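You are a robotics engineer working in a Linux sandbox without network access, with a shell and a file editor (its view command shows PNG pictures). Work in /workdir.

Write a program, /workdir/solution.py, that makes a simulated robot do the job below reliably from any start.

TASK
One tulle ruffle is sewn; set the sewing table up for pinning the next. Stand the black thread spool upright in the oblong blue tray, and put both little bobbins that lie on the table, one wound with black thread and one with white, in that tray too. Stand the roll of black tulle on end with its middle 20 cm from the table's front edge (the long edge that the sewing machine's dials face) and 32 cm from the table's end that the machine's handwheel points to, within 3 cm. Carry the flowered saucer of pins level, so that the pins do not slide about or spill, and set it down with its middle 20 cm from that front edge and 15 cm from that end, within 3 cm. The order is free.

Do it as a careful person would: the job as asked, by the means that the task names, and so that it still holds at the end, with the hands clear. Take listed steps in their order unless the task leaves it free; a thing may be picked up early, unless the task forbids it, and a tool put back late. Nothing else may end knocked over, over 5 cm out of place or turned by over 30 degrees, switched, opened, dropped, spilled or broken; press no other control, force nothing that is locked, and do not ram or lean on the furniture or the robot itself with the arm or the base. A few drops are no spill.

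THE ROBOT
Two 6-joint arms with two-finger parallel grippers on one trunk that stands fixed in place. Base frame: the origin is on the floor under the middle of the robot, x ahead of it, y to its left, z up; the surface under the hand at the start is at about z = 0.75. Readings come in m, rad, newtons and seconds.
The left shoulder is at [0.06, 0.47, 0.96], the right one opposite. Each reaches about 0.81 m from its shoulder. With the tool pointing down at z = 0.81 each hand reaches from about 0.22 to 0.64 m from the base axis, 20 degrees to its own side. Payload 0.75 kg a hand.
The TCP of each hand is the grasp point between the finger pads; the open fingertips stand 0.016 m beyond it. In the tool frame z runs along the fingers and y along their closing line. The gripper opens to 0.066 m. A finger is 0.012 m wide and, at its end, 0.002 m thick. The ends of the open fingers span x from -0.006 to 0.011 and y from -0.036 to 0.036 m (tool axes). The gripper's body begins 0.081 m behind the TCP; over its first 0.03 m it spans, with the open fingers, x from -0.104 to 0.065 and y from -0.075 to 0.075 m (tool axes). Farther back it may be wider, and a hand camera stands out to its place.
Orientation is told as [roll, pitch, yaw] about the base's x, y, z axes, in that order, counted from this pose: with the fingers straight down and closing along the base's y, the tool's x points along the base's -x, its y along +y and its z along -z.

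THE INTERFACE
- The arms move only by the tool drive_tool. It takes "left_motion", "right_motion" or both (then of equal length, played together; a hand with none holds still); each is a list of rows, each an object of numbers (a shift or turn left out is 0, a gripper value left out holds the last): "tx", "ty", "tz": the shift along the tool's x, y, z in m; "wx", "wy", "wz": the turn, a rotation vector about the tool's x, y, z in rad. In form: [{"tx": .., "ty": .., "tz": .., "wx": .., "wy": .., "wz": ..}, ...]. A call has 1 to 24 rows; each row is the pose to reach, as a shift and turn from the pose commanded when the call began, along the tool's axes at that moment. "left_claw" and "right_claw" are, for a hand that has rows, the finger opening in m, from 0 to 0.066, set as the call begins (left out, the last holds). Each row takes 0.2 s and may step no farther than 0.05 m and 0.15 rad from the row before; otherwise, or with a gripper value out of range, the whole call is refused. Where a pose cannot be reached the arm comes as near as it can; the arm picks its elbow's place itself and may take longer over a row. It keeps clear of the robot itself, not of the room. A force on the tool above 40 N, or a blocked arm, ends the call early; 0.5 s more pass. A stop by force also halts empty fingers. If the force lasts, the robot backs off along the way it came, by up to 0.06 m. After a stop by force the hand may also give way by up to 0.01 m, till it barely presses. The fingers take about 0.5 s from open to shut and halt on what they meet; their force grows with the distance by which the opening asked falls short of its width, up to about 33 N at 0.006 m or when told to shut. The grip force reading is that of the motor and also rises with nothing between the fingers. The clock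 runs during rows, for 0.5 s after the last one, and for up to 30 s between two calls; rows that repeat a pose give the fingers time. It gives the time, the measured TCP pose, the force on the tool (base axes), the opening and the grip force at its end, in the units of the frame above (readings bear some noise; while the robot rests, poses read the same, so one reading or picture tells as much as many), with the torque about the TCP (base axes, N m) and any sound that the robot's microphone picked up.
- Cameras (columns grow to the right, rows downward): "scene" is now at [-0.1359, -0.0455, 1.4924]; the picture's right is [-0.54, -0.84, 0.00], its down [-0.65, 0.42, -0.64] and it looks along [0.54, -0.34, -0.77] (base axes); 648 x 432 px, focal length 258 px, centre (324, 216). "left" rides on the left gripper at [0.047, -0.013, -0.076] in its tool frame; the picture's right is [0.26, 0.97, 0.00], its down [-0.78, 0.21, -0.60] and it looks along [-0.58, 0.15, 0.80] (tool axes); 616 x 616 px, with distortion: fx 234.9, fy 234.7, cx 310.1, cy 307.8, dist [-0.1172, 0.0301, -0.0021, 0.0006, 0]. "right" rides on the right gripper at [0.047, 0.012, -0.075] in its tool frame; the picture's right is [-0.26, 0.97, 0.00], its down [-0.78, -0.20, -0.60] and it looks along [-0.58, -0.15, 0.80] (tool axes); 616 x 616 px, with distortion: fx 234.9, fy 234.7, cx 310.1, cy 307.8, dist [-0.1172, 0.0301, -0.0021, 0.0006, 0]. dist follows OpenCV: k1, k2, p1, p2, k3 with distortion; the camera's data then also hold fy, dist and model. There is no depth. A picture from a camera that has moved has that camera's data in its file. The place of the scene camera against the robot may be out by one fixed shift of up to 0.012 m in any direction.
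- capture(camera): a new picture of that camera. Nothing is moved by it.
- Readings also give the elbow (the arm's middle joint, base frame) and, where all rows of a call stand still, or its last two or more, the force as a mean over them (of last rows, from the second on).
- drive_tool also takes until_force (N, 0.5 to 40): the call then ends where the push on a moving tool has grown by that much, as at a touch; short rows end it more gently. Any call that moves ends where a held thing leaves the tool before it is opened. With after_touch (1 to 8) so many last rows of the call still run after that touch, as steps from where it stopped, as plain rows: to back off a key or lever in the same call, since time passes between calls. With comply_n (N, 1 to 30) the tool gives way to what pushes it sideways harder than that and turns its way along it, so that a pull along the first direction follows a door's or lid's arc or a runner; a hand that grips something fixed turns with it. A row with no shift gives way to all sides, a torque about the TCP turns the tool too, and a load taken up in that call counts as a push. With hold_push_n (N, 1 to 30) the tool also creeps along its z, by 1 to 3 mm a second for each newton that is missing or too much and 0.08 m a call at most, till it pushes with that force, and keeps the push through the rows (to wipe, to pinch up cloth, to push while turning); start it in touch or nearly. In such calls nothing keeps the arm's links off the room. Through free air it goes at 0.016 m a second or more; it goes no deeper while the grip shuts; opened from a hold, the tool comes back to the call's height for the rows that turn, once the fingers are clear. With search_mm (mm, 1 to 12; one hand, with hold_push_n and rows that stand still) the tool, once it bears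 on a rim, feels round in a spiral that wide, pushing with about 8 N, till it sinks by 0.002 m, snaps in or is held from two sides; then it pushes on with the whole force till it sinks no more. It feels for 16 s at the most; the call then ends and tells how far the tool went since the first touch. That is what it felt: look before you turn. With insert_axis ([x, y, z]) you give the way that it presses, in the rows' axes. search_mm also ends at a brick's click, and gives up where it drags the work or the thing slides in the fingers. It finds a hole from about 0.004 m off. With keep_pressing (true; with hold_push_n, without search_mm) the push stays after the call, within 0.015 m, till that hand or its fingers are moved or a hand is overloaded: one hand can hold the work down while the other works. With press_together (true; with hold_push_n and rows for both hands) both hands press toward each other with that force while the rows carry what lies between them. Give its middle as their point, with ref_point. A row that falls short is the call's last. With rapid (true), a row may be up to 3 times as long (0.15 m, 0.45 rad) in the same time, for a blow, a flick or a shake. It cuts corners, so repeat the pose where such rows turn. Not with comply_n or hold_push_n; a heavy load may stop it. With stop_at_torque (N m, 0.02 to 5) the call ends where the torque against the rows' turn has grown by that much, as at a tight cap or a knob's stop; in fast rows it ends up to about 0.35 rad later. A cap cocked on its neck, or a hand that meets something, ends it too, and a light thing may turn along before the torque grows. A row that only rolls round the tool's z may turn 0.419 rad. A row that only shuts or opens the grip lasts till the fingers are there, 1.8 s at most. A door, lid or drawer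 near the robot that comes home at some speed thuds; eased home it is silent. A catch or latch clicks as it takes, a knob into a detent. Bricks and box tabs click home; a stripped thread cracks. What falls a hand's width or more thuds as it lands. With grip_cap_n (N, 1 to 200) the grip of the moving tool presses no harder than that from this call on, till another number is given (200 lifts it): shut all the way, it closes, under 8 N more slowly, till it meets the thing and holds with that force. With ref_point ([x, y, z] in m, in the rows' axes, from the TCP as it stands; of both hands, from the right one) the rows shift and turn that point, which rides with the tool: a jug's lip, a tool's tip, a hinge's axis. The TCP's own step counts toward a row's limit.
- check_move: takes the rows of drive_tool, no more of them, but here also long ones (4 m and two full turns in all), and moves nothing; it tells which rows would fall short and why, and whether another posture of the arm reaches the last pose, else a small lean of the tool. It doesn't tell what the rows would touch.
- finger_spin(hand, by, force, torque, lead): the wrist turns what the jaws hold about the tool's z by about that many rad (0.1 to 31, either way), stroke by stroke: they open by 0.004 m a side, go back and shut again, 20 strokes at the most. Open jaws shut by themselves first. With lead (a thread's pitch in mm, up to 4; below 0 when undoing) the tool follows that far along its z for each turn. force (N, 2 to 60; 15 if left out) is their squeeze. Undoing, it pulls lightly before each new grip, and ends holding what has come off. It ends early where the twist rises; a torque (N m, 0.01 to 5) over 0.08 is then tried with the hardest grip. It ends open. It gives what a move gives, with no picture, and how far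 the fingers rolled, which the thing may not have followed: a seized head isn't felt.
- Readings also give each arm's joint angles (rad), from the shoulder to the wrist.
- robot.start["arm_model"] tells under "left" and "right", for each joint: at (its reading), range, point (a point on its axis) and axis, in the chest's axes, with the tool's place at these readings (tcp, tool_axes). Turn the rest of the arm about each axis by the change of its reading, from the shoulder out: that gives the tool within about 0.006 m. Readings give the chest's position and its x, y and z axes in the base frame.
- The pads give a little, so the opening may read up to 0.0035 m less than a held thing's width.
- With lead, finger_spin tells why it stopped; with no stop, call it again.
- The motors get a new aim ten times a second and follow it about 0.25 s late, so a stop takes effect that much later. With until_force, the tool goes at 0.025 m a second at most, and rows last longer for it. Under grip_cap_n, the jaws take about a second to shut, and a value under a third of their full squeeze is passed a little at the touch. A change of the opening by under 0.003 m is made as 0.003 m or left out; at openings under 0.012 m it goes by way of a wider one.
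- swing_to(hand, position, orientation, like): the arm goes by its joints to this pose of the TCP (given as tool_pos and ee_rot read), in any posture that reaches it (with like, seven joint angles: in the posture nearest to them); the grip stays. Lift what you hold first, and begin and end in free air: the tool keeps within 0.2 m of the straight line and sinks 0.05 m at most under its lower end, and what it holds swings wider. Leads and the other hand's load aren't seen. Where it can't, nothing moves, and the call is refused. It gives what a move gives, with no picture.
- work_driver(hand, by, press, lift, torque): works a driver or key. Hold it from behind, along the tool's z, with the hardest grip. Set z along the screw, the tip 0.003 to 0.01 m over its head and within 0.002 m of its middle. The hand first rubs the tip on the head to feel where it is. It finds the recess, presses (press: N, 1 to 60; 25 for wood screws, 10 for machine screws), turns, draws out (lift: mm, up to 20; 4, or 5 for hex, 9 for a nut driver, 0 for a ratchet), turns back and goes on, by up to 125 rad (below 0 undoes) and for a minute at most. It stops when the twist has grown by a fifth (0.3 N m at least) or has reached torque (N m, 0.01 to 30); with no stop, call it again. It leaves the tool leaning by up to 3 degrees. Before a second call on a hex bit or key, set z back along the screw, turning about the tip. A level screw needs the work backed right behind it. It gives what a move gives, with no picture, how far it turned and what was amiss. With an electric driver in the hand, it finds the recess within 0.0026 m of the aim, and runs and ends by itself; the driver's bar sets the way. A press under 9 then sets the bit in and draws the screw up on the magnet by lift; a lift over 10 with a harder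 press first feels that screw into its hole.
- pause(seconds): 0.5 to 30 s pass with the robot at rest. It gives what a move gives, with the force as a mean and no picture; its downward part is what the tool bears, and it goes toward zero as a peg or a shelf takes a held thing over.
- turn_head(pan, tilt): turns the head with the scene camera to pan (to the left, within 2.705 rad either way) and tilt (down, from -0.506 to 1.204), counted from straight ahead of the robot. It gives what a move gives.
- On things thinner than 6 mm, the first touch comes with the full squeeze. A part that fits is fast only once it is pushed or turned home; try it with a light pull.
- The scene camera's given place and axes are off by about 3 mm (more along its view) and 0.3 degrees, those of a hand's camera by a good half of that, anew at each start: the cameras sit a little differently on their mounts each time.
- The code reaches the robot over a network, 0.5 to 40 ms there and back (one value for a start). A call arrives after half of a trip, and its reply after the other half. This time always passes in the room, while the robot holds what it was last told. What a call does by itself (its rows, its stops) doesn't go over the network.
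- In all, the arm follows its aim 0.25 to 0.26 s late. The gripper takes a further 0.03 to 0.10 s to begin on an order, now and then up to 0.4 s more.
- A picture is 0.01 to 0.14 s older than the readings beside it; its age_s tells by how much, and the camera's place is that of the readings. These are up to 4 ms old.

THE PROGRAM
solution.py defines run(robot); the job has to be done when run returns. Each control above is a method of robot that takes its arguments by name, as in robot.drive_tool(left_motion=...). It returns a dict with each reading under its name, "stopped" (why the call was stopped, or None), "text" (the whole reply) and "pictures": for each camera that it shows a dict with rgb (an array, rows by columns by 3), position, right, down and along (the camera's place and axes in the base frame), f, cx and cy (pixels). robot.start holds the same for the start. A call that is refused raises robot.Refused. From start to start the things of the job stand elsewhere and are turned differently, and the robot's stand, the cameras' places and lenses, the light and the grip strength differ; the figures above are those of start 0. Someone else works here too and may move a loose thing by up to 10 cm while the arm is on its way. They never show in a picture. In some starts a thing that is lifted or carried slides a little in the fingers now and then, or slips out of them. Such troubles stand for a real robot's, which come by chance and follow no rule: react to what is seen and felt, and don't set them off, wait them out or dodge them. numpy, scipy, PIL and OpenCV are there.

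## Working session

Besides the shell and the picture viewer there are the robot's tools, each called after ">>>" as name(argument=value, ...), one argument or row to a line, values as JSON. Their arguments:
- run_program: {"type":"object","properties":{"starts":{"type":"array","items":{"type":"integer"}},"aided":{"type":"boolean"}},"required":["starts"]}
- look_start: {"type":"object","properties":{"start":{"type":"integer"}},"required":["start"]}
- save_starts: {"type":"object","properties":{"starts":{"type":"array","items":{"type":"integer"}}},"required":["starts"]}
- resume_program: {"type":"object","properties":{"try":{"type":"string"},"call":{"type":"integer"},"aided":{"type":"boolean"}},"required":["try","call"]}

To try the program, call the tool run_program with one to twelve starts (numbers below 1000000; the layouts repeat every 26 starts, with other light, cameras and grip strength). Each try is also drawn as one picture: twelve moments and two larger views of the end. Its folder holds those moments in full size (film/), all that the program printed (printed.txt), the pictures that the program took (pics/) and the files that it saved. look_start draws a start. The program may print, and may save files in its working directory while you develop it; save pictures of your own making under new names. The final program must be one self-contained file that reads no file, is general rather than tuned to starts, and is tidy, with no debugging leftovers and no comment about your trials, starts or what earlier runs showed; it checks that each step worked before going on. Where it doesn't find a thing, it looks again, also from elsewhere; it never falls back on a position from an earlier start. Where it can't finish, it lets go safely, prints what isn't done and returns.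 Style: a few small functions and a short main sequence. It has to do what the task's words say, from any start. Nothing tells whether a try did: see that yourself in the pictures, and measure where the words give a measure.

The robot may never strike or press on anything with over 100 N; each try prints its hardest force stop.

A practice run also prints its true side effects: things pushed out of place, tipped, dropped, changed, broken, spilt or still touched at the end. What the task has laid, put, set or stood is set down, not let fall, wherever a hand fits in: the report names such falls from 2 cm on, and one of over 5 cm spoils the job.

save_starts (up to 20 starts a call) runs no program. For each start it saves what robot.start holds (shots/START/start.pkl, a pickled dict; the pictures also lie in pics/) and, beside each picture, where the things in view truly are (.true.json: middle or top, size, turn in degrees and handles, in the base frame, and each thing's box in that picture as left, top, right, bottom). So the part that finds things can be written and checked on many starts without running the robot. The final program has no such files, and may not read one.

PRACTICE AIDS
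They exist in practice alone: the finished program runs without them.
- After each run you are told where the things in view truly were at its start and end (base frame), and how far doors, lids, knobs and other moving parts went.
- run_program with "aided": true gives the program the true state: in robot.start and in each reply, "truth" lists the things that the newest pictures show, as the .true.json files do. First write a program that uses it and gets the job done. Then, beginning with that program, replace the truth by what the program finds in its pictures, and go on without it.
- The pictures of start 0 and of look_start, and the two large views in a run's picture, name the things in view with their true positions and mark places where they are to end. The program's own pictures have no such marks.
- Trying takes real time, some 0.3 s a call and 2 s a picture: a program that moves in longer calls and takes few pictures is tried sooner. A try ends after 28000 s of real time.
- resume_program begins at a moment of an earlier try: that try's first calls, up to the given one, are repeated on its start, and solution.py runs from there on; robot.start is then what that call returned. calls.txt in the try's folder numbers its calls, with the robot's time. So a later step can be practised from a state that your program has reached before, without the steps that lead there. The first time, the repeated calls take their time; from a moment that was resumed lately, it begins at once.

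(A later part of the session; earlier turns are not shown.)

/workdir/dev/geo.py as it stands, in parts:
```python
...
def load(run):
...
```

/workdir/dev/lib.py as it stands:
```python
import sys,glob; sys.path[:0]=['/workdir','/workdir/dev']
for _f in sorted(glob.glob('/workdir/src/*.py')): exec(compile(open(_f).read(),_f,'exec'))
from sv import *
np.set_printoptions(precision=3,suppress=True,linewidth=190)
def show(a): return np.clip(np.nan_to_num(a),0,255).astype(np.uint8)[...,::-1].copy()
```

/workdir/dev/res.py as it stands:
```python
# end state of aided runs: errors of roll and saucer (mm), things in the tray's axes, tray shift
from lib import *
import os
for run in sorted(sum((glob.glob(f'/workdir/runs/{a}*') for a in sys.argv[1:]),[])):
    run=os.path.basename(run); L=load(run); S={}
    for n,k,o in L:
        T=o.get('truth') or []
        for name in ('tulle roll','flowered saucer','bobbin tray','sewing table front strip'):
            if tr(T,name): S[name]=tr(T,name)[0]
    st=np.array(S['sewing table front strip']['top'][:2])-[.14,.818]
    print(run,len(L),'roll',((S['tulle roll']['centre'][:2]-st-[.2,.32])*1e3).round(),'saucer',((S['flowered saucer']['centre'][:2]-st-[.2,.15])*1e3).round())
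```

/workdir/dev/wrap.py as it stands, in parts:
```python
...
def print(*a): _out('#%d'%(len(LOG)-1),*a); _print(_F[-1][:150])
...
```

>>> run_program(
  starts=[131,132,134,135,136,138,140,141,142,144,145,147],
  aided=true,
)

```text
start 131: the program ran to its end; ended at 312 s after 185 calls; force stops 0; side effects: none; picture: runs/032_start131/film.png
truly, at the start (base frame, m): thread spool middle [0.461, 0.172, 0.777], turned -129.0 degrees; bobbin tray top [0.286, 0.046, 0.752], turned 16.0 degrees; wound bobbin middle [0.406, 0.116, 0.756], turned 42.0 degrees; wound bobbin middle [0.425, 0.04, 0.756], turned -63.0 degrees; tulle roll middle [0.585, -0.299, 0.83], turned -173.0 degrees; sewing table front strip top [0.36, 0.348, 0.75], turned -90.0 degrees; flowered saucer middle [0.75, -0.312, 0.764], turned -27.0 degrees; bobbin tray middle [0.286, 0.046, 0.758], turned 16.0 degrees; thread spool middle [0.41, 0.298, 0.777], turned -90.0 degrees; gathered tulle ruffle middle [0.643, 0.02, 0.78], its own corners [[0.597, -0.068, 0.751], [0.604, 0.108, 0.786], [0.604, 0.118, 0.812], [0.596, -0.04, 0.816]], 44% lying open
truly, at the end (base frame, m): thread spool middle [0.277, 0.035, 0.781], turned -153.0 degrees; bobbin tray top [0.283, 0.044, 0.752], turned 17.0 degrees; wound bobbin middle [0.276, 0.07, 0.76], turned -53.0 degrees; wound bobbin middle [0.294, 0.014, 0.76], turned -98.0 degrees; tulle roll middle [0.413, -0.157, 0.83], turned -161.0 degrees; sewing table front strip top [0.36, 0.348, 0.75], turned -90.0 degrees; flowered saucer middle [0.419, -0.315, 0.764], turned -2.0 degrees; thread spool middle [0.41, 0.298, 0.777], turned -90.0 degrees
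truly, parts that move: accessory drawer slides from 0 (shut) to 48 (open) mm: 0 at the start, 0 to 0 on the way, 0 at the end; reverse lever slides from 0 (shut) to 12 (open) mm: -0 at the start, -0 to -0 on the way, -0 at the end; start stop button slides from 0 (shut) to 2 (open) mm: -0 at the start, -0 to -0 on the way, -0 at the end; speed slider slides from 22 (shut) to 44 (open) mm: 22 at the start, 22 to 22 on the way, 22 at the end; starch spray trigger turns from 0 (shut) to 22 (open) degrees: -0 at the start, -0 to -0 on the way, -0 at the end; stitch length dial turns from 0 (shut) to 180 (open) degrees: 60 at the start, 60 to 60 on the way, 60 at the end; power switch turns from -14 (shut) to 14 (open) degrees: 14 at the start, 14 to 14 on the way, 14 at the end; stitch pattern dial turns from 0 (shut) to 180 (open) degrees: 0 at the start, 0 to 0 on the way, 0 at the end

start 132: the program ran to its end; ended at 354 s after 196 calls; force stops 0; side effects: none; picture: runs/032_start132/film.png
truly, at the start (base frame, m): thread spool middle [0.304, 0.094, 0.777], turned 143.0 degrees; bobbin tray top [0.327, 0.0, 0.752], turned 88.0 degrees; wound bobbin middle [0.245, -0.02, 0.756], turned -165.0 degrees; wound bobbin middle [0.33, -0.108, 0.756], turned -171.0 degrees; tulle roll middle [0.562, -0.309, 0.83], turned -97.0 degrees; sewing table front strip top [0.26, 0.298, 0.75], turned -90.0 degrees; flowered saucer middle [0.731, -0.278, 0.764], turned -90.0 degrees; bobbin tray middle [0.327, 0.0, 0.758], turned 88.0 degrees; gathered tulle ruffle middle [0.543, -0.03, 0.78], its own corners [[0.497, -0.118, 0.751], [0.504, 0.058, 0.786], [0.504, 0.068, 0.812], [0.496, -0.09, 0.816]], 44% lying open; thread spool middle [0.31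, 0.248, 0.777], turned -90.0 degrees; reverse lever middle [0.776, 0.061, 0.976], slid to -0.0 (shut 0.0, open 0.012); speed slider middle [0.78, 0.005, 0.959], slid to 0.022 (shut 0.022, open 0.044); start stop button middle [0.782, 0.133, 0.973], slid to -0.0 (shut 0.0, open 0.002); stitch length dial middle [0.773, -0.131, 0.971], turned to 60.0 degrees (shut 0.0, open 180.0)
truly, at the end (base frame, m): thread spool middle [0.325, 0.004, 0.781], turned 93.0 degrees; bobbin tray top [0.327, -0.003, 0.752], turned 88.0 degrees; wound bobbin middle [0.352, -0.002, 0.76], turned 168.0 degrees; wound bobbin middle [0.297, -0.001, 0.76], turned 111.0 degrees; tulle roll middle [0.319, -0.203, 0.83], turned -83.0 degrees; sewing table front strip top [0.26, 0.298, 0.75], turned -90.0 degrees; flowered saucer middle [0.316, -0.378, 0.764], turned -48.0 degrees; sewing pin middle [0.307, -0.358, 0.757], turned 6.0 degrees; thread spool middle [0.31, 0.248, 0.777], turned -90.0 degrees; sewing machine plug middle [0.45, -0.515, 0.668], turned 0.0 degrees
truly, parts that move: reverse lever slides from 0 (shut) to 12 (open) mm: -0 at the start, -0 to -0 on the way, -0 at the end; speed slider slides from 22 (shut) to 44 (open) mm: 22 at the start, 22 to 22 on the way, 22 at the end; start stop button slides from 0 (shut) to 2 (open) mm: -0 at the start, -0 to -0 on the way, -0 at the end; stitch length dial turns from 0 (shut) to 180 (open) degrees: 60 at the start, 60 to 60 on the way, 60 at the end; stitch pattern dial turns from 0 (shut) to 180 (open) degrees: 0 at the start, 0 to 0 on the way, 0 at the end; accessory drawer slides from 0 (shut) to 48 (open) mm: 0 at the start, 0 to 0 on the way, 0 at the end; starch spray trigger turns from 0 (shut) to 22 (open) degrees: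 -0 at the start, -0 to -0 on the way, -0 at the end; handwheel turns from 0 (shut) to 360 (open) degrees: -0 at the start, -0 to -0 on the way, -0 at the end

start 134: the program ran to its end; ended at 341 s after 192 calls; force stops 0; side effects: none; picture: runs/032_start134/film.png
truly, at the start (base frame, m): thread spool middle [0.313, 0.188, 0.777], turned 22.0 degrees; bobbin tray top [0.284, 0.045, 0.752], turned -10.0 degrees; wound bobbin middle [0.419, -0.204, 0.756], turned 2.0 degrees; wound bobbin middle [0.369, 0.03, 0.756], turned 177.0 degrees; tulle roll middle [0.609, -0.298, 0.83], turned -76.0 degrees; sewing table front strip top [0.31, 0.298, 0.75], turned -90.0 degrees; flowered saucer middle [0.752, -0.289, 0.764], turned -93.0 degrees; bobbin tray middle [0.284, 0.045, 0.758], turned -10.0 degrees; thread spool middle [0.36, 0.248, 0.777], turned -90.0 degrees; gathered tulle ruffle middle [0.593, -0.03, 0.78], its own corners [[0.547, -0.118, 0.751], [0.554, 0.058, 0.786], [0.554, 0.068, 0.812], [0.546, -0.09, 0.816]], 44% lying open; stitch length dial middle [0.823, -0.131, 0.971], turned to 60.0 degrees (shut 0.0, open 180.0)
truly, at the end (base frame, m): thread spool middle [0.296, 0.047, 0.781], turned 19.0 degrees; bobbin tray top [0.285, 0.045, 0.752], turned -10.0 degrees; wound bobbin middle [0.288, 0.076, 0.76], turned 43.0 degrees; wound bobbin middle [0.282, 0.015, 0.76], turned 109.0 degrees; tulle roll middle [0.373, -0.199, 0.83], turned -58.0 degrees; sewing table front strip top [0.31, 0.298, 0.75], turned -90.0 degrees; flowered saucer middle [0.371, -0.378, 0.764], turned -65.0 degrees; thread spool middle [0.36, 0.248, 0.777], turned -90.0 degrees
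truly, parts that move: stitch length dial turns from 0 (shut) to 180 (open) degrees: 60 at the start, 60 to 60 on the way, 60 at the end; stitch pattern dial turns from 0 (shut) to 180 (open) degrees: 0 at the start, 0 to 0 on the way, 0 at the end; starch spray trigger turns from 0 (shut) to 22 (open) degrees: -0 at the start, -0 to -0 on the way, -0 at the end; handwheel turns from 0 (shut) to 360 (open) degrees: -0 at the start, -0 to -0 on the way, -0 at the end; starch spray trigger turns from 0 (shut) to 22 (open) degrees: -0 at the start, -0 to -0 on the way, -0 at the end; starch spray trigger turns from 0 (shut) to 22 (open) degrees: -0 at the start, -0 to -0 on the way, -0 at the end; power switch turns from -14 (shut) to 14 (open) degrees: 14 at the start, 14 to 14 on the way, 14 at the end

start 135: the program ran to its end; ended at 302 s after 173 calls; force stops 0; side effects: none; picture: runs/032_start135/film.png
truly, at the start (base frame, m): thread spool middle [0.435, 0.217, 0.777], turned -161.0 degrees; bobbin tray top [0.322, 0.211, 0.752], turned 7.0 degrees; wound bobbin middle [0.26, 0.057, 0.756], turned -80.0 degrees; wound bobbin middle [0.277, 0.014, 0.756], turned 127.0 degrees; tulle roll middle [0.54, -0.24, 0.83], turned -90.0 degrees; sewing table front strip top [0.31, 0.398, 0.75], turned -90.0 degrees; flowered saucer middle [0.7, -0.288, 0.764], turned -34.0 degrees; bobbin tray middle [0.322, 0.211, 0.758], turned 7.0 degrees; thread spool middle [0.36, 0.348, 0.777], turned -90.0 degrees; gathered tulle ruffle middle [0.593, 0.07, 0.78], its own corners [[0.547, -0.018, 0.751], [0.554, 0.158, 0.786], [0.554, 0.168, 0.812], [0.546, 0.01, 0.816]], 44% lying open
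truly, at the end (base frame, m): thread spool middle [0.344, 0.212, 0.781], turned -138.0 degrees; bobbin tray top [0.332, 0.213, 0.752], turned 7.0 degrees; wound bobbin middle [0.336, 0.18, 0.76], turned -149.0 degrees; wound bobbin middle [0.327, 0.239, 0.76], turned 52.0 degrees; tulle roll middle [0.371, -0.1, 0.83], turned -67.0 degrees; sewing table front strip top [0.31, 0.398, 0.75], turned -90.0 degrees; flowered saucer middle [0.371, -0.271, 0.764], turned -6.0 degrees; thread spool middle [0.36, 0.348, 0.777], turned -90.0 degrees; sewing pin middle [0.356, -0.282, 0.757], turned -78.0 degrees; sewing pin middle [0.364, -0.282, 0.757], turned -85.0 degrees; sewing pin middle [0.376, -0.287, 0.757], turned -47.0 degrees; sewing pin middle [0.376, -0.283, 0.757], turned -47.0 degrees; sewing pin middle [0.359, -0.277, 0.757], turned 98.0 degrees; sewing pin middle [0.383, -0.283, 0.757], turned 128.0 degrees; sewing pin middle [0.349, -0.265, 0.757], turned 46.0 degrees; sewing pin middle [0.37, -0.271, 0.757], turned 132.0 degrees
truly, parts that move: accessory drawer slides from 0 (shut) to 48 (open) mm: 0 at the start, 0 to 0 on the way, 0 at the end; reverse lever slides from 0 (shut) to 12 (open) mm: -0 at the start, -0 to -0 on the way, -0 at the end; start stop button slides from 0 (shut) to 2 (open) mm: -0 at the start, -0 to -0 on the way, -0 at the end; bobbin cover slides from 0 (shut) to 34 (open) mm: 0 at the start, 0 to 0 on the way, 0 at the end; stitch length dial turns from 0 (shut) to 180 (open) degrees: 60 at the start, 60 to 60 on the way, 60 at the end; starch spray trigger turns from 0 (shut) to 22 (open) degrees: -0 at the start, -0 to -0 on the way, -0 at the end; power switch turns from -14 (shut) to 14 (open) degrees: 14 at the start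, 14 to 14 on the way, 14 at the end; stitch pattern dial turns from 0 (shut) to 180 (open) degrees: 0 at the start, 0 to 0 on the way, 0 at the end

start 136: the program ran to its end; ended at 445 s after 266 calls; force stops 0; side effects: none; picture: runs/032_start136/film.png
truly, at the start (base frame, m): thread spool middle [0.478, 0.181, 0.777], turned -2.0 degrees; bobbin tray top [0.432, -0.001, 0.752], turned -21.0 degrees; wound bobbin middle [0.414, -0.216, 0.756], turned -104.0 degrees; wound bobbin middle [0.247, -0.093, 0.756], turned -46.0 degrees; tulle roll middle [0.571, -0.396, 0.83], turned -102.0 degrees; sewing table front strip top [0.36, 0.248, 0.75], turned -90.0 degrees; flowered saucer middle [0.748, -0.348, 0.764], turned -104.0 degrees; bobbin tray middle [0.432, -0.001, 0.758], turned -21.0 degrees; thread spool middle [0.41, 0.198, 0.777], turned -90.0 degrees; gathered tulle ruffle middle [0.643, -0.079, 0.78], its own corners [[0.597, -0.167, 0.751], [0.604, 0.008, 0.786], [0.604, 0.018, 0.812], [0.596, -0.14, 0.816]], 44% lying open
truly, at the end (base frame, m): thread spool middle [0.421, -0.001, 0.781], turned -42.0 degrees; bobbin tray top [0.432, -0.001, 0.752], turned -21.0 degrees; wound bobbin middle [0.422, -0.026, 0.76], turned -78.0 degrees; wound bobbin middle [0.441, 0.025, 0.76], turned -155.0 degrees; tulle roll middle [0.434, -0.25, 0.83], turned -88.0 degrees; sewing table front strip top [0.36, 0.248, 0.75], turned -90.0 degrees; flowered saucer middle [0.437, -0.421, 0.764], turned -75.0 degrees
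truly, parts that move: accessory drawer slides from 0 (shut) to 48 (open) mm: 0 at the start, 0 to 0 on the way, 0 at the end; reverse lever slides from 0 (shut) to 12 (open) mm: -0 at the start, -0 to -0 on the way, -0 at the end; start stop button slides from 0 (shut) to 2 (open) mm: -0 at the start, -0 to -0 on the way, -0 at the end; stitch length dial turns from 0 (shut) to 180 (open) degrees: 60 at the start, 60 to 60 on the way, 60 at the end; starch spray trigger turns from 0 (shut) to 22 (open) degrees: -0 at the start, -0 to -0 on the way, -0 at the end; stitch pattern dial turns from 0 (shut) to 180 (open) degrees: 0 at the start, 0 to 0 on the way, 0 at the end; bobbin winder slides from 0 (shut) to 8 (open) mm: 0 at the start, 0 to 0 on the way, 0 at the end; handwheel turns from 0 (shut) to 360 (open) degrees: -0 at the start, -0 to -0 on the way, -0 at the end
#34 Setback: the bobbin is not where it was
#99 Setback: the bobbin is not where it was

start 138: the program ran to its end; ended at 399 s after 222 calls; force stops 0; side effects: none; picture: runs/032_start138/film.png
truly, at the start (base frame, m): thread spool middle [0.325, 0.146, 0.777], turned -12.0 degrees; bobbin tray top [0.371, 0.033, 0.752], turned -4.0 degrees; wound bobbin middle [0.444, -0.085, 0.756], turned -156.0 degrees; wound bobbin middle [0.262, 0.094, 0.756], turned -177.0 degrees; tulle roll middle [0.535, -0.3, 0.83], turned 131.0 degrees; sewing table front strip top [0.31, 0.348, 0.75], turned -90.0 degrees; flowered saucer middle [0.716, -0.271, 0.764], turned -68.0 degrees; bobbin tray middle [0.371, 0.033, 0.758], turned -4.0 degrees; thread spool middle [0.36, 0.298, 0.777], turned -90.0 degrees; gathered tulle ruffle middle [0.593, 0.02, 0.78], its own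 corners [[0.547, -0.068, 0.751], [0.554, 0.108, 0.786], [0.554, 0.118, 0.812], [0.546, -0.04, 0.816]], 44% lying open
truly, at the end (base frame, m): thread spool middle [0.391, 0.034, 0.781], turned -42.0 degrees; bobbin tray top [0.375, 0.032, 0.752], turned -4.0 degrees; wound bobbin middle [0.372, 0.006, 0.76], turned -123.0 degrees; wound bobbin middle [0.375, 0.063, 0.76], turned 106.0 degrees; tulle roll middle [0.372, -0.155, 0.83], turned 154.0 degrees; sewing table front strip top [0.31, 0.348, 0.75], turned -90.0 degrees; flowered saucer middle [0.374, -0.314, 0.764], turned -35.0 degrees; thread spool middle [0.36, 0.298, 0.777], turned -90.0 degrees; sewing pin middle [0.36, -0.298, 0.757], turned 17.0 degrees; sewing machine plug middle [0.5, -0.465, 0.668], turned 0.0 degrees
truly, parts that move: stitch pattern dial turns from 0 (shut) to 180 (open) degrees: 0 at the start, 0 to 0 on the way, 0 at the end; stitch length dial turns from 0 (shut) to 180 (open) degrees: 60 at the start, 60 to 60 on the way, 60 at the end; speed slider slides from 22 (shut) to 44 (open) mm: 22 at the start, 22 to 22 on the way, 22 at the end; accessory drawer slides from 0 (shut) to 48 (open) mm: 0 at the start, 0 to 0 on the way, 0 at the end; starch spray trigger turns from 0 (shut) to 22 (open) degrees: -0 at the start, -0 to -0 on the way, -0 at the end; handwheel turns from 0 (shut) to 360 (open) degrees: -0 at the start, -0 to -0 on the way, -0 at the end; starch spray trigger turns from 0 (shut) to 22 (open) degrees: -0 at the start, -0 to -0 on the way, -0 at the end; starch spray trigger turns from 0 (shut) to 22 (open) degrees: -0 at the start, -0 to -0 on the way, -0 at the end

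start 140: the program ran to its end; ended at 405 s after 217 calls; force stops 0; side effects: none; picture: runs/032_start140/film.png
truly, at the start (base frame, m): thread spool middle [0.345, 0.177, 0.777], turned 57.0 degrees; bobbin tray top [0.254, 0.097, 0.752], turned 155.0 degrees; wound bobbin middle [0.259, -0.069, 0.756], turned -139.0 degrees; wound bobbin middle [0.385, -0.115, 0.756], turned -100.0 degrees; tulle roll middle [0.544, -0.27, 0.83], turned -107.0 degrees; sewing table front strip top [0.31, 0.348, 0.75], turned -90.0 degrees; flowered saucer middle [0.713, -0.314, 0.764], turned 43.0 degrees; bobbin tray middle [0.254, 0.097, 0.758], turned 155.0 degrees; gathered tulle ruffle middle [0.593, 0.021, 0.78], its own corners [[0.547, -0.067, 0.751], [0.554, 0.108, 0.786], [0.554, 0.118, 0.812], [0.546, -0.04, 0.816]], 44% lying open; thread spool middle [0.36, 0.298, 0.777], turned -90.0 degrees
truly, at the end (base frame, m): thread spool middle [0.24, 0.095, 0.781], turned 52.0 degrees; bobbin tray top [0.252, 0.094, 0.752], turned 155.0 degrees; wound bobbin middle [0.273, 0.106, 0.76], turned 131.0 degrees; wound bobbin middle [0.244, 0.069, 0.76], turned -53.0 degrees; tulle roll middle [0.374, -0.151, 0.83], turned -84.0 degrees; sewing table front strip top [0.31, 0.348, 0.75], turned -90.0 degrees; flowered saucer middle [0.375, -0.321, 0.764], turned 73.0 degrees; thread spool middle [0.36, 0.298, 0.777], turned -90.0 degrees; sewing machine plug middle [0.5, -0.465, 0.668], turned 0.0 degrees
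truly, parts that move: stitch pattern dial turns from 0 (shut) to 180 (open) degrees: 0 at the start, 0 to 0 on the way, 0 at the end; stitch length dial turns from 0 (shut) to 180 (open) degrees: 60 at the start, 60 to 60 on the way, 60 at the end; starch spray trigger turns from 0 (shut) to 22 (open) degrees: -0 at the start, -0 to -0 on the way, -0 at the end; handwheel turns from 0 (shut) to 360 (open) degrees: -0 at the start, -0 to -0 on the way, -0 at the end; starch spray trigger turns from 0 (shut) to 22 (open) degrees: -0 at the start, -0 to -0 on the way, -0 at the end; starch spray trigger turns from 0 (shut) to 22 (open) degrees: -0 at the start, -0 to -0 on the way, -0 at the end; power switch turns from -14 (shut) to 14 (open) degrees: 14 at the start, 14 to 14 on the way, 14 at the end
#25 Setback: the bobbin is not where it was

start 141: the program ran to its end; ended at 297 s after 173 calls; force stops 0; side effects: none; picture: runs/032_start141/film.png
truly, at the start (base frame, m): thread spool middle [0.299, 0.188, 0.777], turned -94.0 degrees; bobbin tray top [0.384, 0.165, 0.752], turned -95.0 degrees; wound bobbin middle [0.337, -0.061, 0.756], turned 90.0 degrees; wound bobbin middle [0.252, 0.099, 0.756], turned -132.0 degrees; tulle roll middle [0.526, -0.225, 0.83], turned 91.0 degrees; sewing table front strip top [0.31, 0.398, 0.75], turned -90.0 degrees; flowered saucer middle [0.714, -0.304, 0.764], turned 67.0 degrees; bobbin tray middle [0.384, 0.165, 0.758], turned -95.0 degrees; thread spool middle [0.36, 0.348, 0.777], turned -90.0 degrees; gathered tulle ruffle middle [0.593, 0.07, 0.78], its own corners [[0.547, -0.018, 0.751], [0.554, 0.158, 0.786], [0.554, 0.168, 0.812], [0.546, 0.01, 0.816]], 44% lying open
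truly, at the end (base frame, m): thread spool middle [0.389, 0.172, 0.781], turned -106.0 degrees; bobbin tray top [0.384, 0.165, 0.752], turned -95.0 degrees; wound bobbin middle [0.359, 0.166, 0.76], turned 146.0 degrees; wound bobbin middle [0.417, 0.161, 0.76], turned -121.0 degrees; tulle roll middle [0.369, -0.096, 0.83], turned 119.0 degrees; sewing table front strip top [0.31, 0.398, 0.75], turned -90.0 degrees; flowered saucer middle [0.363, -0.273, 0.764], turned 95.0 degrees; thread spool middle [0.36, 0.348, 0.777], turned -90.0 degrees; sewing pin middle [0.349, -0.293, 0.757], turned -40.0 degrees; sewing pin middle [0.359, -0.294, 0.757], turned 148.0 degrees; sewing pin middle [0.369, -0.282, 0.757], turned -162.0 degrees; sewing pin middle [0.375, -0.285, 0.757], turned 23.0 degrees; sewing pin middle [0.361, -0.273, 0.757], turned -130.0 degrees; sewing pin middle [0.374, -0.277, 0.757], turned 16.0 degrees; sewing pin middle [0.35, -0.263, 0.757], turned -126.0 degrees
truly, parts that move: accessory drawer slides from 0 (shut) to 48 (open) mm: 0 at the start, 0 to 0 on the way, 0 at the end; reverse lever slides from 0 (shut) to 12 (open) mm: -0 at the start, -0 to -0 on the way, -0 at the end; speed slider slides from 22 (shut) to 44 (open) mm: 22 at the start, 22 to 22 on the way, 22 at the end; start stop button slides from 0 (shut) to 2 (open) mm: -0 at the start, -0 to -0 on the way, -0 at the end; bobbin cover slides from 0 (shut) to 34 (open) mm: 0 at the start, 0 to 0 on the way, 0 at the end; stitch pattern dial turns from 0 (shut) to 180 (open) degrees: 0 at the start, 0 to 0 on the way, 0 at the end; stitch length dial turns from 0 (shut) to 180 (open) degrees: 60 at the start, 60 to 60 on the way, 60 at the end; power switch turns from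 -14 (shut) to 14 (open) degrees: 14 at the start, 14 to 14 on the way, 14 at the end

start 142: the program ran to its end; ended at 385 s after 205 calls; force stops 0; side effects: none; picture: runs/032_start142/film.png
truly, at the start (base frame, m): thread spool middle [0.423, 0.261, 0.777], turned 139.0 degrees; bobbin tray top [0.267, 0.086, 0.752], turned -12.0 degrees; wound bobbin middle [0.433, -0.044, 0.756], turned -72.0 degrees; wound bobbin middle [0.373, 0.006, 0.756], turned 143.0 degrees; tulle roll middle [0.529, -0.253, 0.83], turned -47.0 degrees; sewing table front strip top [0.31, 0.348, 0.75], turned -90.0 degrees; flowered saucer middle [0.717, -0.309, 0.764], turned -50.0 degrees; bobbin tray middle [0.267, 0.086, 0.758], turned -12.0 degrees; thread spool middle [0.36, 0.298, 0.777], turned -90.0 degrees; gathered tulle ruffle middle [0.593, 0.02, 0.78], its own corners [[0.547, -0.068, 0.751], [0.554, 0.108, 0.786], [0.554, 0.118, 0.812], [0.546, -0.04, 0.816]], 44% lying open
truly, at the end (base frame, m): thread spool middle [0.254, 0.086, 0.781], turned 115.0 degrees; bobbin tray top [0.263, 0.089, 0.752], turned -12.0 degrees; wound bobbin middle [0.257, 0.061, 0.76], turned -148.0 degrees; wound bobbin middle [0.268, 0.117, 0.76], turned 63.0 degrees; tulle roll middle [0.364, -0.147, 0.83], turned -18.0 degrees; sewing table front strip top [0.31, 0.348, 0.75], turned -90.0 degrees; flowered saucer middle [0.369, -0.32, 0.764], turned -21.0 degrees; sewing pin middle [0.38, -0.332, 0.757], turned 111.0 degrees; thread spool middle [0.36, 0.298, 0.777], turned -90.0 degrees; sewing pin middle [0.357, -0.297, 0.757], turned -155.0 degrees; sewing machine plug middle [0.5, -0.465, 0.668], turned 0.0 degrees
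truly, parts that move: stitch pattern dial turns from 0 (shut) to 180 (open) degrees: 0 at the start, 0 to 0 on the way, 0 at the end; stitch length dial turns from 0 (shut) to 180 (open) degrees: 60 at the start, 60 to 60 on the way, 60 at the end; speed slider slides from 22 (shut) to 44 (open) mm: 22 at the start, 22 to 22 on the way, 22 at the end; accessory drawer slides from 0 (shut) to 48 (open) mm: 0 at the start, 0 to 0 on the way, 0 at the end; stitch width wheel turns from -50 (shut) to 50 (open) degrees: -0 at the start, -0 to -0 on the way, -0 at the end; reverse lever slides from 0 (shut) to 12 (open) mm: -0 at the start, -0 to -0 on the way, -0 at the end; bobbin cover slides from 0 (shut) to 34 (open) mm: 0 at the start, 0 to 0 on the way, 0 at the end; start stop button slides from 0 (shut) to 2 (open) mm: -0 at the start, -0 to -0 on the way, -0 at the end
#58 Setback: the bobbin is not where it was

start 144: the program ran to its end; ended at 351 s after 188 calls; force stops 0; side effects: none; picture: runs/032_start144/film.png
truly, at the start (base frame, m): thread spool middle [0.302, 0.221, 0.777], turned -179.0 degrees; bobbin tray top [0.273, 0.05, 0.752], turned 19.0 degrees; wound bobbin middle [0.394, -0.052, 0.756], turned 63.0 degrees; wound bobbin middle [0.441, -0.007, 0.756], turned -107.0 degrees; tulle roll middle [0.534, -0.247, 0.83], turned -93.0 degrees; sewing table front strip top [0.31, 0.348, 0.75], turned -90.0 degrees; flowered saucer middle [0.706, -0.329, 0.764], turned 53.0 degrees; bobbin tray middle [0.273, 0.05, 0.758], turned 19.0 degrees; gathered tulle ruffle middle [0.593, 0.02, 0.78], its own corners [[0.547, -0.068, 0.751], [0.554, 0.108, 0.786], [0.554, 0.118, 0.812], [0.546, -0.04, 0.816]], 44% lying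 open; thread spool middle [0.36, 0.298, 0.777], turned -90.0 degrees
truly, at the end (base frame, m): thread spool middle [0.265, 0.047, 0.781], turned -167.0 degrees; bobbin tray top [0.273, 0.05, 0.752], turned 19.0 degrees; wound bobbin middle [0.261, 0.078, 0.76], turned 124.0 degrees; wound bobbin middle [0.281, 0.023, 0.76], turned -56.0 degrees; tulle roll middle [0.367, -0.154, 0.83], turned -73.0 degrees; sewing table front strip top [0.31, 0.348, 0.75], turned -90.0 degrees; flowered saucer middle [0.365, -0.32, 0.764], turned 83.0 degrees; sewing pin middle [0.347, -0.337, 0.757], turned -51.0 degrees; sewing pin middle [0.357, -0.34, 0.757], turned 137.0 degrees; thread spool middle [0.36, 0.298, 0.777], turned -90.0 degrees; sewing pin middle [0.356, -0.297, 0.757], turned -150.0 degrees; sewing machine plug middle [0.5, -0.465, 0.668], turned 0.0 degrees
truly, parts that move: stitch pattern dial turns from 0 (shut) to 180 (open) degrees: 0 at the start, 0 to 0 on the way, 0 at the end; stitch length dial turns from 0 (shut) to 180 (open) degrees: 60 at the start, 60 to 60 on the way, 60 at the end; speed slider slides from 22 (shut) to 44 (open) mm: 22 at the start, 22 to 22 on the way, 22 at the end; reverse lever slides from 0 (shut) to 12 (open) mm: -0 at the start, -0 to -0 on the way, -0 at the end; accessory drawer slides from 0 (shut) to 48 (open) mm: 0 at the start, 0 to 0 on the way, 0 at the end; starch spray trigger turns from 0 (shut) to 22 (open) degrees: -0 at the start, -0 to -0 on the way, -0 at the end; handwheel turns from 0 (shut) to 360 (open) degrees: -0 at the start, -0 to -0 on the way, -0 at the end; starch spray trigger turns from 0 (shut) to 22 (open) degrees: -0 at the start, -0 to -0 on the way, -0 at the end

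start 145: the program ran to its end; ended at 392 s after 205 calls; force stops 0; side effects: none; picture: runs/032_start145/film.png
truly, at the start (base frame, m): thread spool middle [0.287, 0.18, 0.777], turned 163.0 degrees; bobbin tray top [0.27, 0.076, 0.752], turned -105.0 degrees; wound bobbin middle [0.385, -0.128, 0.756], turned -153.0 degrees; wound bobbin middle [0.308, -0.147, 0.756], turned -101.0 degrees; tulle roll middle [0.531, -0.277, 0.83], turned 138.0 degrees; sewing table front strip top [0.31, 0.348, 0.75], turned -90.0 degrees; flowered saucer middle [0.731, -0.345, 0.764], turned 13.0 degrees; bobbin tray middle [0.27, 0.076, 0.758], turned -105.0 degrees; gathered tulle ruffle middle [0.593, 0.02, 0.78], its own corners [[0.547, -0.068, 0.751], [0.554, 0.108, 0.786], [0.554, 0.118, 0.812], [0.546, -0.04, 0.816]], 44% lying open; thread spool middle [0.36, 0.298, 0.777], turned -90.0 degrees
truly, at the end (base frame, m): thread spool middle [0.259, 0.064, 0.781], turned -170.0 degrees; bobbin tray top [0.268, 0.073, 0.752], turned -105.0 degrees; wound bobbin middle [0.247, 0.09, 0.76], turned -75.0 degrees; wound bobbin middle [0.288, 0.075, 0.76], turned -89.0 degrees; tulle roll middle [0.368, -0.148, 0.83], turned 151.0 degrees; sewing table front strip top [0.31, 0.348, 0.75], turned -90.0 degrees; flowered saucer middle [0.378, -0.317, 0.764], turned 42.0 degrees; thread spool middle [0.36, 0.298, 0.777], turned -90.0 degrees; sewing machine plug middle [0.5, -0.465, 0.668], turned 0.0 degrees
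truly, parts that move: stitch pattern dial turns from 0 (shut) to 180 (open) degrees: 0 at the start, 0 to 0 on the way, 0 at the end; stitch length dial turns from 0 (shut) to 180 (open) degrees: 60 at the start, 60 to 60 on the way, 60 at the end; power switch turns from -14 (shut) to 14 (open) degrees: 14 at the start, 14 to 14 on the way, 14 at the end; starch spray trigger turns from 0 (shut) to 22 (open) degrees: -0 at the start, -0 to -0 on the way, -0 at the end; handwheel turns from 0 (shut) to 360 (open) degrees: -0 at the start, -0 to -0 on the way, -0 at the end; starch spray trigger turns from 0 (shut) to 22 (open) degrees: -0 at the start, -0 to -0 on the way, -0 at the end; starch spray trigger turns from 0 (shut) to 22 (open) degrees: -0 at the start, -0 to -0 on the way, -0 at the end
#61 Setback: the bobbin is not where it was

start 147: the program ran to its end; ended at 374 s after 211 calls; force stops 0; side effects: none; picture: runs/032_start147/film.png
truly, at the start (base frame, m): thread spool middle [0.258, 0.291, 0.777], turned 118.0 degrees; bobbin tray top [0.282, 0.16, 0.752], turned 46.0 degrees; wound bobbin middle [0.31, -0.022, 0.756], turned 25.0 degrees; wound bobbin middle [0.369, -0.08, 0.756], turned -136.0 degrees; tulle roll middle [0.528, -0.244, 0.83], turned -106.0 degrees; sewing table front strip top [0.26, 0.398, 0.75], turned -90.0 degrees; flowered saucer middle [0.679, -0.225, 0.764], turned -88.0 degrees; bobbin tray middle [0.282, 0.16, 0.758], turned 46.0 degrees; gathered tulle ruffle middle [0.543, 0.07, 0.78], its own corners [[0.497, -0.018, 0.751], [0.504, 0.158, 0.786], [0.504, 0.168, 0.812], [0.496, 0.01, 0.816]], 44% lying open; thread spool middle [0.31, 0.348, 0.777], turned -90.0 degrees; reverse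 lever middle [0.776, 0.161, 0.976], slid to -0.0 (shut 0.0, open 0.012); speed slider middle [0.78, 0.105, 0.959], slid to 0.022 (shut 0.022, open 0.044); stitch length dial middle [0.773, -0.031, 0.971], turned to 60.0 degrees (shut 0.0, open 180.0)
truly, at the end (base frame, m): thread spool middle [0.278, 0.148, 0.781], turned 109.0 degrees; bobbin tray top [0.283, 0.159, 0.752], turned 46.0 degrees; wound bobbin middle [0.278, 0.179, 0.76], turned -66.0 degrees; wound bobbin middle [0.307, 0.135, 0.76], turned -125.0 degrees; tulle roll middle [0.317, -0.107, 0.83], turned -70.0 degrees; sewing table front strip top [0.26, 0.398, 0.75], turned -90.0 degrees; flowered saucer middle [0.316, -0.284, 0.764], turned -65.0 degrees; thread spool middle [0.31, 0.348, 0.777], turned -90.0 degrees; sewing pin middle [0.307, -0.296, 0.757], turned -108.0 degrees; sewing pin middle [0.315, -0.3, 0.757], turned 67.0 degrees; sewing pin middle [0.311, -0.294, 0.757], turned -108.0 degrees; sewing pin middle [0.327, -0.293, 0.757], turned -95.0 degrees; sewing pin middle [0.336, -0.298, 0.757], turned 62.0 degrees; sewing pin middle [0.305, -0.283, 0.757], turned -145.0 degrees; sewing pin middle [0.324, -0.287, 0.757], turned -102.0 degrees; sewing pin middle [0.301, -0.276, 0.757], turned -138.0 degrees
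truly, parts that move: reverse lever slides from 0 (shut) to 12 (open) mm: -0 at the start, -0 to -0 on the way, -0 at the end; speed slider slides from 22 (shut) to 44 (open) mm: 22 at the start, 22 to 22 on the way, 22 at the end; stitch length dial turns from 0 (shut) to 180 (open) degrees: 60 at the start, 60 to 60 on the way, 60 at the end; stitch pattern dial turns from 0 (shut) to 180 (open) degrees: 0 at the start, 0 to 0 on the way, 0 at the end; power switch turns from -14 (shut) to 14 (open) degrees: 14 at the start, 14 to 14 on the way, 14 at the end; starch spray trigger turns from 0 (shut) to 22 (open) degrees: -0 at the start, -0 to -0 on the way, -0 at the end; handwheel turns from 0 (shut) to 360 (open) degrees: -0 at the start, -0 to -0 on the way, -0 at the end; starch spray trigger turns from 0 (shut) to 22 (open) degrees: -0 at the start, -0 to -0 on the way, -0 at the end
#54 Setback: the bobbin is not where it was
```

```bash
cd /workdir && cd dev && python3 res.py 032; python3 t36.py 032; grep -h core_height ../runs/032*/trace.txt | cut -c1-100; cat mv.py; python3 mv.py 032_start135 032_start138 032_start142 032_start140
```

```text
032_start131 186 roll [-7. -7.] saucer [-1.  5.]
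032_start132 197 roll [-1. -3.] saucer [-4. -8.]
032_start134 193 roll [3. 1.] saucer [ 1. -8.]
032_start135 174 roll [ 1. -0.] saucer [ 1. -1.]
032_start136 267 roll [14. -0.] saucer [17. -1.]
032_start138 223 roll [ 2. -5.] saucer [4. 6.]
032_start140 218 roll [ 4. -1.] saucer [ 5. -1.]
032_start141 174 roll [-1.  4.] saucer [-7. -3.]
032_start142 206 roll [-6.  3.] saucer [-1. -0.]
032_start144 189 roll [-3. -4.] saucer [-5. -0.]
032_start145 206 roll [-2.  2.] saucer [8. 3.]
032_start147 212 roll [-3. -7.] saucer [ -4. -14.]
start131  lean 15 w24.2 tcpz 908/907 | in    0   0   0 T 0 | shut    0  -1  -0 T 1 | down T 0 open    0   0   0 T 0 | out    0   0   0 T 0
start132  lean  8 w24.0 tcpz 904/904 | in    0   0   0 T 0 | shut   -1   1   0 T 1 | down T 1 open    1  -0  -0 T 0 | out    0   0   0 T 0
start134  lean 24 w26.5 tcpz 904/903 | in    0   0  -1 T 2 | shut    3   0  -1 T 3 | down T 4 open   -1   1   0 T 3 | out    0   0   0 T 3
start135  lean  8 w25.5 tcpz 900/898 | in    0   0   0 T 0 | shut    1  -2  -0 T 1 | down T 2 open    1   2  -0 T 0 | out    0   0   0 T 0
start136  lean  9 w24.5 tcpz 900/915 | in    0   0   0 T 0 | shut   -1  -2  -1 T 2 | down T 8 open   -0  -3   0 T 6 | out    0   0   0 T 6
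start136  lean  1 w25.5 tcpz 897/897 | in    0   0   0 T 0 | shut   -4  -0   0 T 2 | down T 2 open   -0   2   1 T 1 | out    0   0   0 T 1
start138  lean  9 w23.9 tcpz 903/918 | in    0   0   0 T 0 | shut    0  -1  -0 T 1 | down T 6 open    1  -4   1 T 3 | out    0   0   0 T 3
start138  lean  1 w25.9 tcpz 902/915 | in    0   0   0 T 0 | shut   -1   1   0 T 1 | down T 7 open    2  -3   1 T 5 | out    0   0   0 T 5
start138  lean  0 w25.6 tcpz 903/904 | in    0   0   0 T 0 | shut   -1   1  -0 T 1 | down T 1 open    2   1   0 T 0 | out    0   0   0 T 0
start140  lean  8 w24.7 tcpz 901/900 | in    0   0   0 T 0 | shut    0  -1  -0 T 1 | down T 1 open    1   1  -0 T 0 | out    0   0   0 T 0
start141  lean  8 w25.7 tcpz 900/900 | in    0   0   0 T 0 | shut    1   0  -0 T 0 | down T 0 open   -0   1   0 T 0 | out    0   0   0 T 0
start142  lean  8 w25.5 tcpz 901/909 | in    0   0   0 T 0 | shut    1  -0  -0 T 1 | down T 7 open    0  -3   1 T 5 | out    0   0   0 T 5
start142  lean  0 w24.5 tcpz 901/901 | in    0   0   0 T 0 | shut    1   1   0 T 1 | down T 0 open    0   0   0 T 0 | out    0   0   0 T 0
start144  lean  8 w24.8 tcpz 900/900 | in    0   0   0 T 0 | shut   -1  -2   0 T 1 | down T 1 open    1   1  -0 T 0 | out    0   0   0 T 0
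start145  lean  8 w25.8 tcpz 899/896 | in    0   0   0 T 0 | shut    2   1  -0 T 1 | down T 3 open    1   3   1 T 1 | out    0   0   0 T 1
start147  lean  7 w24.1 tcpz 903/903 | in    0   0   0 T 0 | shut    2   2  -0 T 0 | down T 1 open    1   0  -0 T 0 | out    0   0   0 T 0
#122-122 core_height 0.9138 tcp 0.9067 true[([0.413, -0.157, 0.83], 0)]
#124-124 core_height 0.9144 tcp 0.9242 true[([0.413, -0.157, 0.83], 0)]
#140-140 core_height 0.9099 tcp 0.9035 true[([0.319, -0.203, 0.83], 0)]
#142-142 core_height 0.9094 tcp 0.9253 true[([0.319, -0.203, 0.83], 0)]
#133-133 core_height 0.9089 tcp 0.9028 true[([0.369, -0.2, 0.831], 3)]
#135-135 core_height 0.9094 tcp 0.9164 true[([0.369, -0.2, 0.831], 3)]
#122-122 core_height 0.9049 tcp 0.8980 true[([0.371, -0.1, 0.83], 0)]
#124-124 core_height 0.9046 tcp 0.9142 true[([0.371, -0.1, 0.83], 0)]
#182-182 core_height 0.9090 tcp 0.9149 true[([0.44, -0.274, 0.832], 6)]
#184-184 core_height 0.9086 tcp 0.9199 true[([0.438, -0.273, 0.832], 6)]
#205-205 core_height 0.9064 tcp 0.8971 true[([0.435, -0.25, 0.83], 1)]
#207-207 core_height 0.9059 tcp 0.9113 true[([0.434, -0.25, 0.83], 0)]
#125-125 core_height 0.9128 tcp 0.9176 true[([0.372, -0.167, 0.831], 3)]
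#127-127 core_height 0.9125 tcp 0.9182 true[([0.37, -0.168, 0.831], 3)]
#145-145 core_height 0.9113 tcp 0.9150 true[([0.383, -0.165, 0.831], 5)]
#147-147 core_height 0.9122 tcp 0.9183 true[([0.378, -0.165, 0.832], 7)]
#167-167 core_height 0.9101 tcp 0.9036 true[([0.372, -0.155, 0.83], 0)]
#169-169 core_height 0.9100 tcp 0.9174 true[([0.372, -0.155, 0.83], 0)]
#164-164 core_height 0.9074 tcp 0.9003 true[([0.374, -0.151, 0.83], 0)]
#166-166 core_height 0.9071 tcp 0.9133 true[([0.374, -0.151, 0.83], 0)]
#118-118 core_height 0.9094 tcp 0.9002 true[([0.369, -0.096, 0.83], 0)]
#120-120 core_height 0.9099 tcp 0.9162 true[([0.369, -0.096, 0.83], 0)]
#136-136 core_height 0.9090 tcp 0.9089 true[([0.37, -0.159, 0.831], 5)]
#138-138 core_height 0.9087 tcp 0.9228 true[([0.371, -0.16, 0.831], 4)]
#158-158 core_height 0.9077 tcp 0.9007 true[([0.364, -0.147, 0.83], 0)]
#160-160 core_height 0.9083 tcp 0.9160 true[([0.364, -0.147, 0.83], 0)]
#135-135 core_height 0.9083 tcp 0.9003 true[([0.367, -0.154, 0.83], 0)]
#137-137 core_height 0.9084 tcp 0.9151 true[([0.367, -0.154, 0.83], 0)]
#152-152 core_height 0.9143 tcp 0.8964 true[([0.369, -0.148, 0.83], 1)]
#154-154 core_height 0.9325 tcp 0.9112 true[([0.368, -0.148, 0.83], 0)]
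#158-158 core_height 0.9035 tcp 0.9123 true[([0.368, -0.148, 0.83], 0)]
#160-160 core_height 0.9098 tcp 0.9029 true[([0.317, -0.107, 0.83], 0)]
#162-162 core_height 0.9095 tcp 0.9187 true[([0.317, -0.107, 0.83], 0)]
# usage: mv.py run... : when did each thing truly move?
import sys; sys.path[:0]=['/workdir/dev']
from lib import *
for run in sys.argv[1:]:
    L=pickle.load(open(f'runs/{run}/log.pkl','rb')); last={}; out=[]
    for i,(n,k,o) in enumerate(L):
        if n!='capture': continue
        for t in tr(o.get('truth',[]),'bobbin tray'):
            c=np.array(t['centre'])
            if 'tray' in last and length(c-last['tray'][1])>0.0014: out.append('#%d-%d tray %s'%(last['tray'][0],i,((c-last['tray'][1])*1e3).round()))
            last['tray']=i,c
    print(run,out)Traceback (most recent call last):
  File "/workdir/dev/mv.py", line 5, in <module>
    L=pickle.load(open(f'runs/{run}/log.pkl','rb')); last={}; out=[]
                  ~~~~^^^^^^^^^^^^^^^^^^^^^^^^^^^^
FileNotFoundError: [Errno 2] No such file or directory: 'runs/032_start135/log.pkl'
```

```bash
cd /workdir && cat > dev/t38.py <<'E'
# roll in the fingers from the grip to the release: top of the roll in tool axes (mm), tilt, width
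import sys,glob,pickle,numpy as np
from scipy.spatial.transform import Rotation as Ro
for run in sorted(glob.glob('/workdir/runs/0*_start*')):
    name=run.split('/')[-1]
    if name[:3] not in sys.argv[1:]: continue
    L=pickle.load(open(run+'/log.pkl','rb'))
    for i,(n,k,o) in enumerate(L):
        if k.get('grip_cap_n')==20:
            s='right' if 'right_claw' in k else 'left'
            j=next((j for j in range(i+1,len(L)) if s+'_claw' in L[j][1]),len(L))
            out=[]; z0=None
            for n,k,o in L[i:j]:
                t=[t for t in o.get('truth',[]) if t['name']=='tulle roll' and 'centre' in t]
                if not t or n=='capture': continue
                z=(t[0]['centre'][2]+.08-o[s+'_tool_pos'][2])*1e3
                out.append('%.0f/%d/%.0f'%(z,t[0]['tilt'],o[s+'_gripper_width']*1e3))
            print(name.replace('_start',' ').ljust(8),' '.join(out))
E
python3 dev/t38.py 019 020 025 032
```

```text
019 64   13/1/28 13/1/28 12/1/28 14/1/28 13/1/28 12/1/28 13/1/28 13/1/28 13/1/28
019 65   12/1/26 12/1/26 14/1/26 14/1/26 13/1/26 13/1/26 13/1/26 13/1/26
019 66   15/1/25 15/1/25 15/1/25 16/2/25 16/1/25 15/1/25 15/1/25 15/1/25 15/1/25
019 67   17/5/23 17/4/23 17/4/23 19/5/23 19/5/23 19/5/23 19/5/23 18/5/23 19/5/23 19/5/23
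019 68   15/3/25 14/3/25 14/3/25 15/7/25 15/6/25 15/6/25 15/6/25 15/6/25 15/6/25
019 69   11/1/24 11/2/24 11/0/24 12/1/24 12/1/24 12/1/24 11/0/24 11/0/24
019 70   16/1/25 16/2/25 17/2/25 17/2/25 17/2/25 17/2/25 17/3/25 17/3/25
019 72   13/0/24 8/2/25 9/2/24 9/1/24 10/1/24 10/1/24 9/1/24 9/1/24 9/1/24
019 73   11/1/25 10/1/25 11/4/25 11/4/25 12/4/25 11/4/25 11/4/25 11/4/25
019 74   11/1/26 11/1/26 11/1/26 11/0/26 11/1/26 11/1/26 11/1/26 11/1/26
019 75   11/0/25 11/0/25 12/1/25 11/0/25 11/0/25 11/0/25 11/0/25
020 102  14/1/25 13/0/25 14/1/25 14/1/25 14/0/25 14/1/25 14/1/25 14/1/25
020 77   7/1/25 8/1/25 7/1/25 8/1/25 8/1/25 7/1/25 7/1/25
020 78   11/0/26 11/1/26 10/1/26 11/0/26 11/1/26 11/1/26 11/0/26 11/0/26 11/0/26
020 80   15/1/24 15/1/24 16/1/24 16/2/24 16/1/24 15/2/24 16/2/24 15/2/24 16/2/24
020 82   10/2/27 10/2/27 11/3/27 10/2/27 11/2/27 10/1/27 10/1/27
020 83   15/0/26 15/0/26 15/0/26 17/1/26 16/1/26 16/1/26 16/1/26 16/1/26 16/1/26 16/1/26
020 85   19/5/26 20/5/26 20/5/26 21/5/26 20/5/26 19/4/26 19/4/26 19/4/26
020 85   13/1/25 13/1/25 13/1/25 13/1/25 12/1/25 13/1/25 13/2/25 13/2/25 13/2/25
020 87   11/0/26 11/1/26 13/1/26 12/1/26 12/1/26 12/1/26 12/2/26 12/2/26
020 88   9/1/25 9/1/25 10/1/25 10/1/25 10/1/25 10/1/25 9/1/25 9/1/25 9/1/25
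020 94   9/1/25 9/1/25 9/1/25 9/2/25 9/2/25 9/1/25 9/1/25 9/1/25 9/1/25
020 98   8/1/24 8/1/24 10/1/24 9/1/24 9/0/24 9/0/24 9/0/24
025 103  10/1/26 10/2/26 10/1/26 10/1/26 10/2/26 11/2/26 11/3/25
025 104  6/0/26 6/0/26 7/1/26 6/0/26 6/0/26 6/0/26 6/1/26
025 107  12/1/25 12/1/25 13/1/25 12/1/25 12/1/25 13/2/25 13/2/25 13/2/25
025 111  14/4/25 15/4/25 15/4/25 16/5/25 16/4/25 15/4/25 15/4/25 15/4/25 15/4/25 15/4/25
025 111  13/3/25 13/3/25 13/3/25 13/3/25 13/3/25 14/3/25 13/3/25 14/4/25 14/4/25
025 113  14/1/24 14/1/24 16/4/23 16/4/23 16/4/23 15/4/23 15/4/23 16/5/23 16/5/23
025 117  15/2/25 15/2/25 16/2/25 15/2/25 15/2/25 15/2/25 15/2/25 15/2/25
025 120  11/0/25 11/1/25 11/1/25 10/1/25 11/1/25 11/1/25 10/1/25 11/1/25 11/1/25
025 122  10/1/25 11/2/25 11/2/25 11/2/25 12/2/25 12/2/25 12/2/25
025 123  13/1/25 13/2/25 14/1/25 14/1/25 13/1/25 14/1/25 14/1/25 15/2/25 15/2/25
025 125  12/1/28 10/2/27 10/2/27 10/1/26 11/1/26 11/1/26 10/1/26 10/1/26 11/1/26 11/1/26
025 127  7/1/25 7/1/25 6/0/25 7/0/25 7/0/25 7/0/25 7/0/25
025 128  18/1/26 18/1/26 18/1/26 17/2/26 18/1/26 17/1/26 18/1/26 18/2/26 18/2/26 19/2/26
032 131  2/1/24 1/1/24 1/0/24 1/1/24 1/1/24 1/0/24
032 132  6/1/24 6/1/24 8/1/24 7/1/24 7/1/24 7/1/24 6/1/24
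032 134  7/3/26 7/4/26 8/5/26 8/4/26 8/4/26 8/4/26 8/4/26 8/4/26
032 135  10/1/26 11/2/26 11/2/26 13/2/26 12/2/26 12/2/25 12/2/25 12/2/25 12/2/25 11/2/25
032 136  11/2/24 10/2/24 -4/11/26 -3/9/26 -3/9/26 -3/8/26
032 136  13/2/26 13/2/26 13/2/26 13/2/26 13/1/26 13/2/26 14/2/26 14/2/26 14/2/26
032 138  7/1/24 7/1/24 -6/6/25 -6/6/25 -6/6/24 -6/6/24
032 138  8/1/26 -5/9/27 -4/9/27 -4/8/27 -3/7/27 -3/7/26
032 138  7/1/26 7/1/26 7/1/26 6/1/26 6/1/26 7/1/26 6/1/25 6/1/25
032 140  9/1/25 9/1/25 10/2/25 9/1/25 10/1/25 10/1/25 9/1/25 10/1/25 10/1/25
032 141  10/0/26 10/0/26 9/0/26 10/0/26 9/1/26 9/0/26 9/0/26 9/0/26
032 142  9/1/26 -2/9/26 -1/7/26 -1/7/26 -1/7/26 -1/7/26
032 142  9/1/24 9/0/24 9/0/24 9/1/24 9/0/24 9/0/24 9/0/24 9/0/24
032 144  10/1/25 10/1/25 11/2/25 11/1/25 10/1/25 10/1/25 10/1/25 10/1/25
032 145  11/1/26 11/1/26 12/1/26 13/2/26 12/2/26 12/2/26 13/2/26 12/2/26 13/2/26 13/3/26 13/3/26
032 147  7/0/24 7/0/24 7/0/24 7/1/24 7/0/24 7/1/24 7/1/24 7/1/24 7/1/24
```

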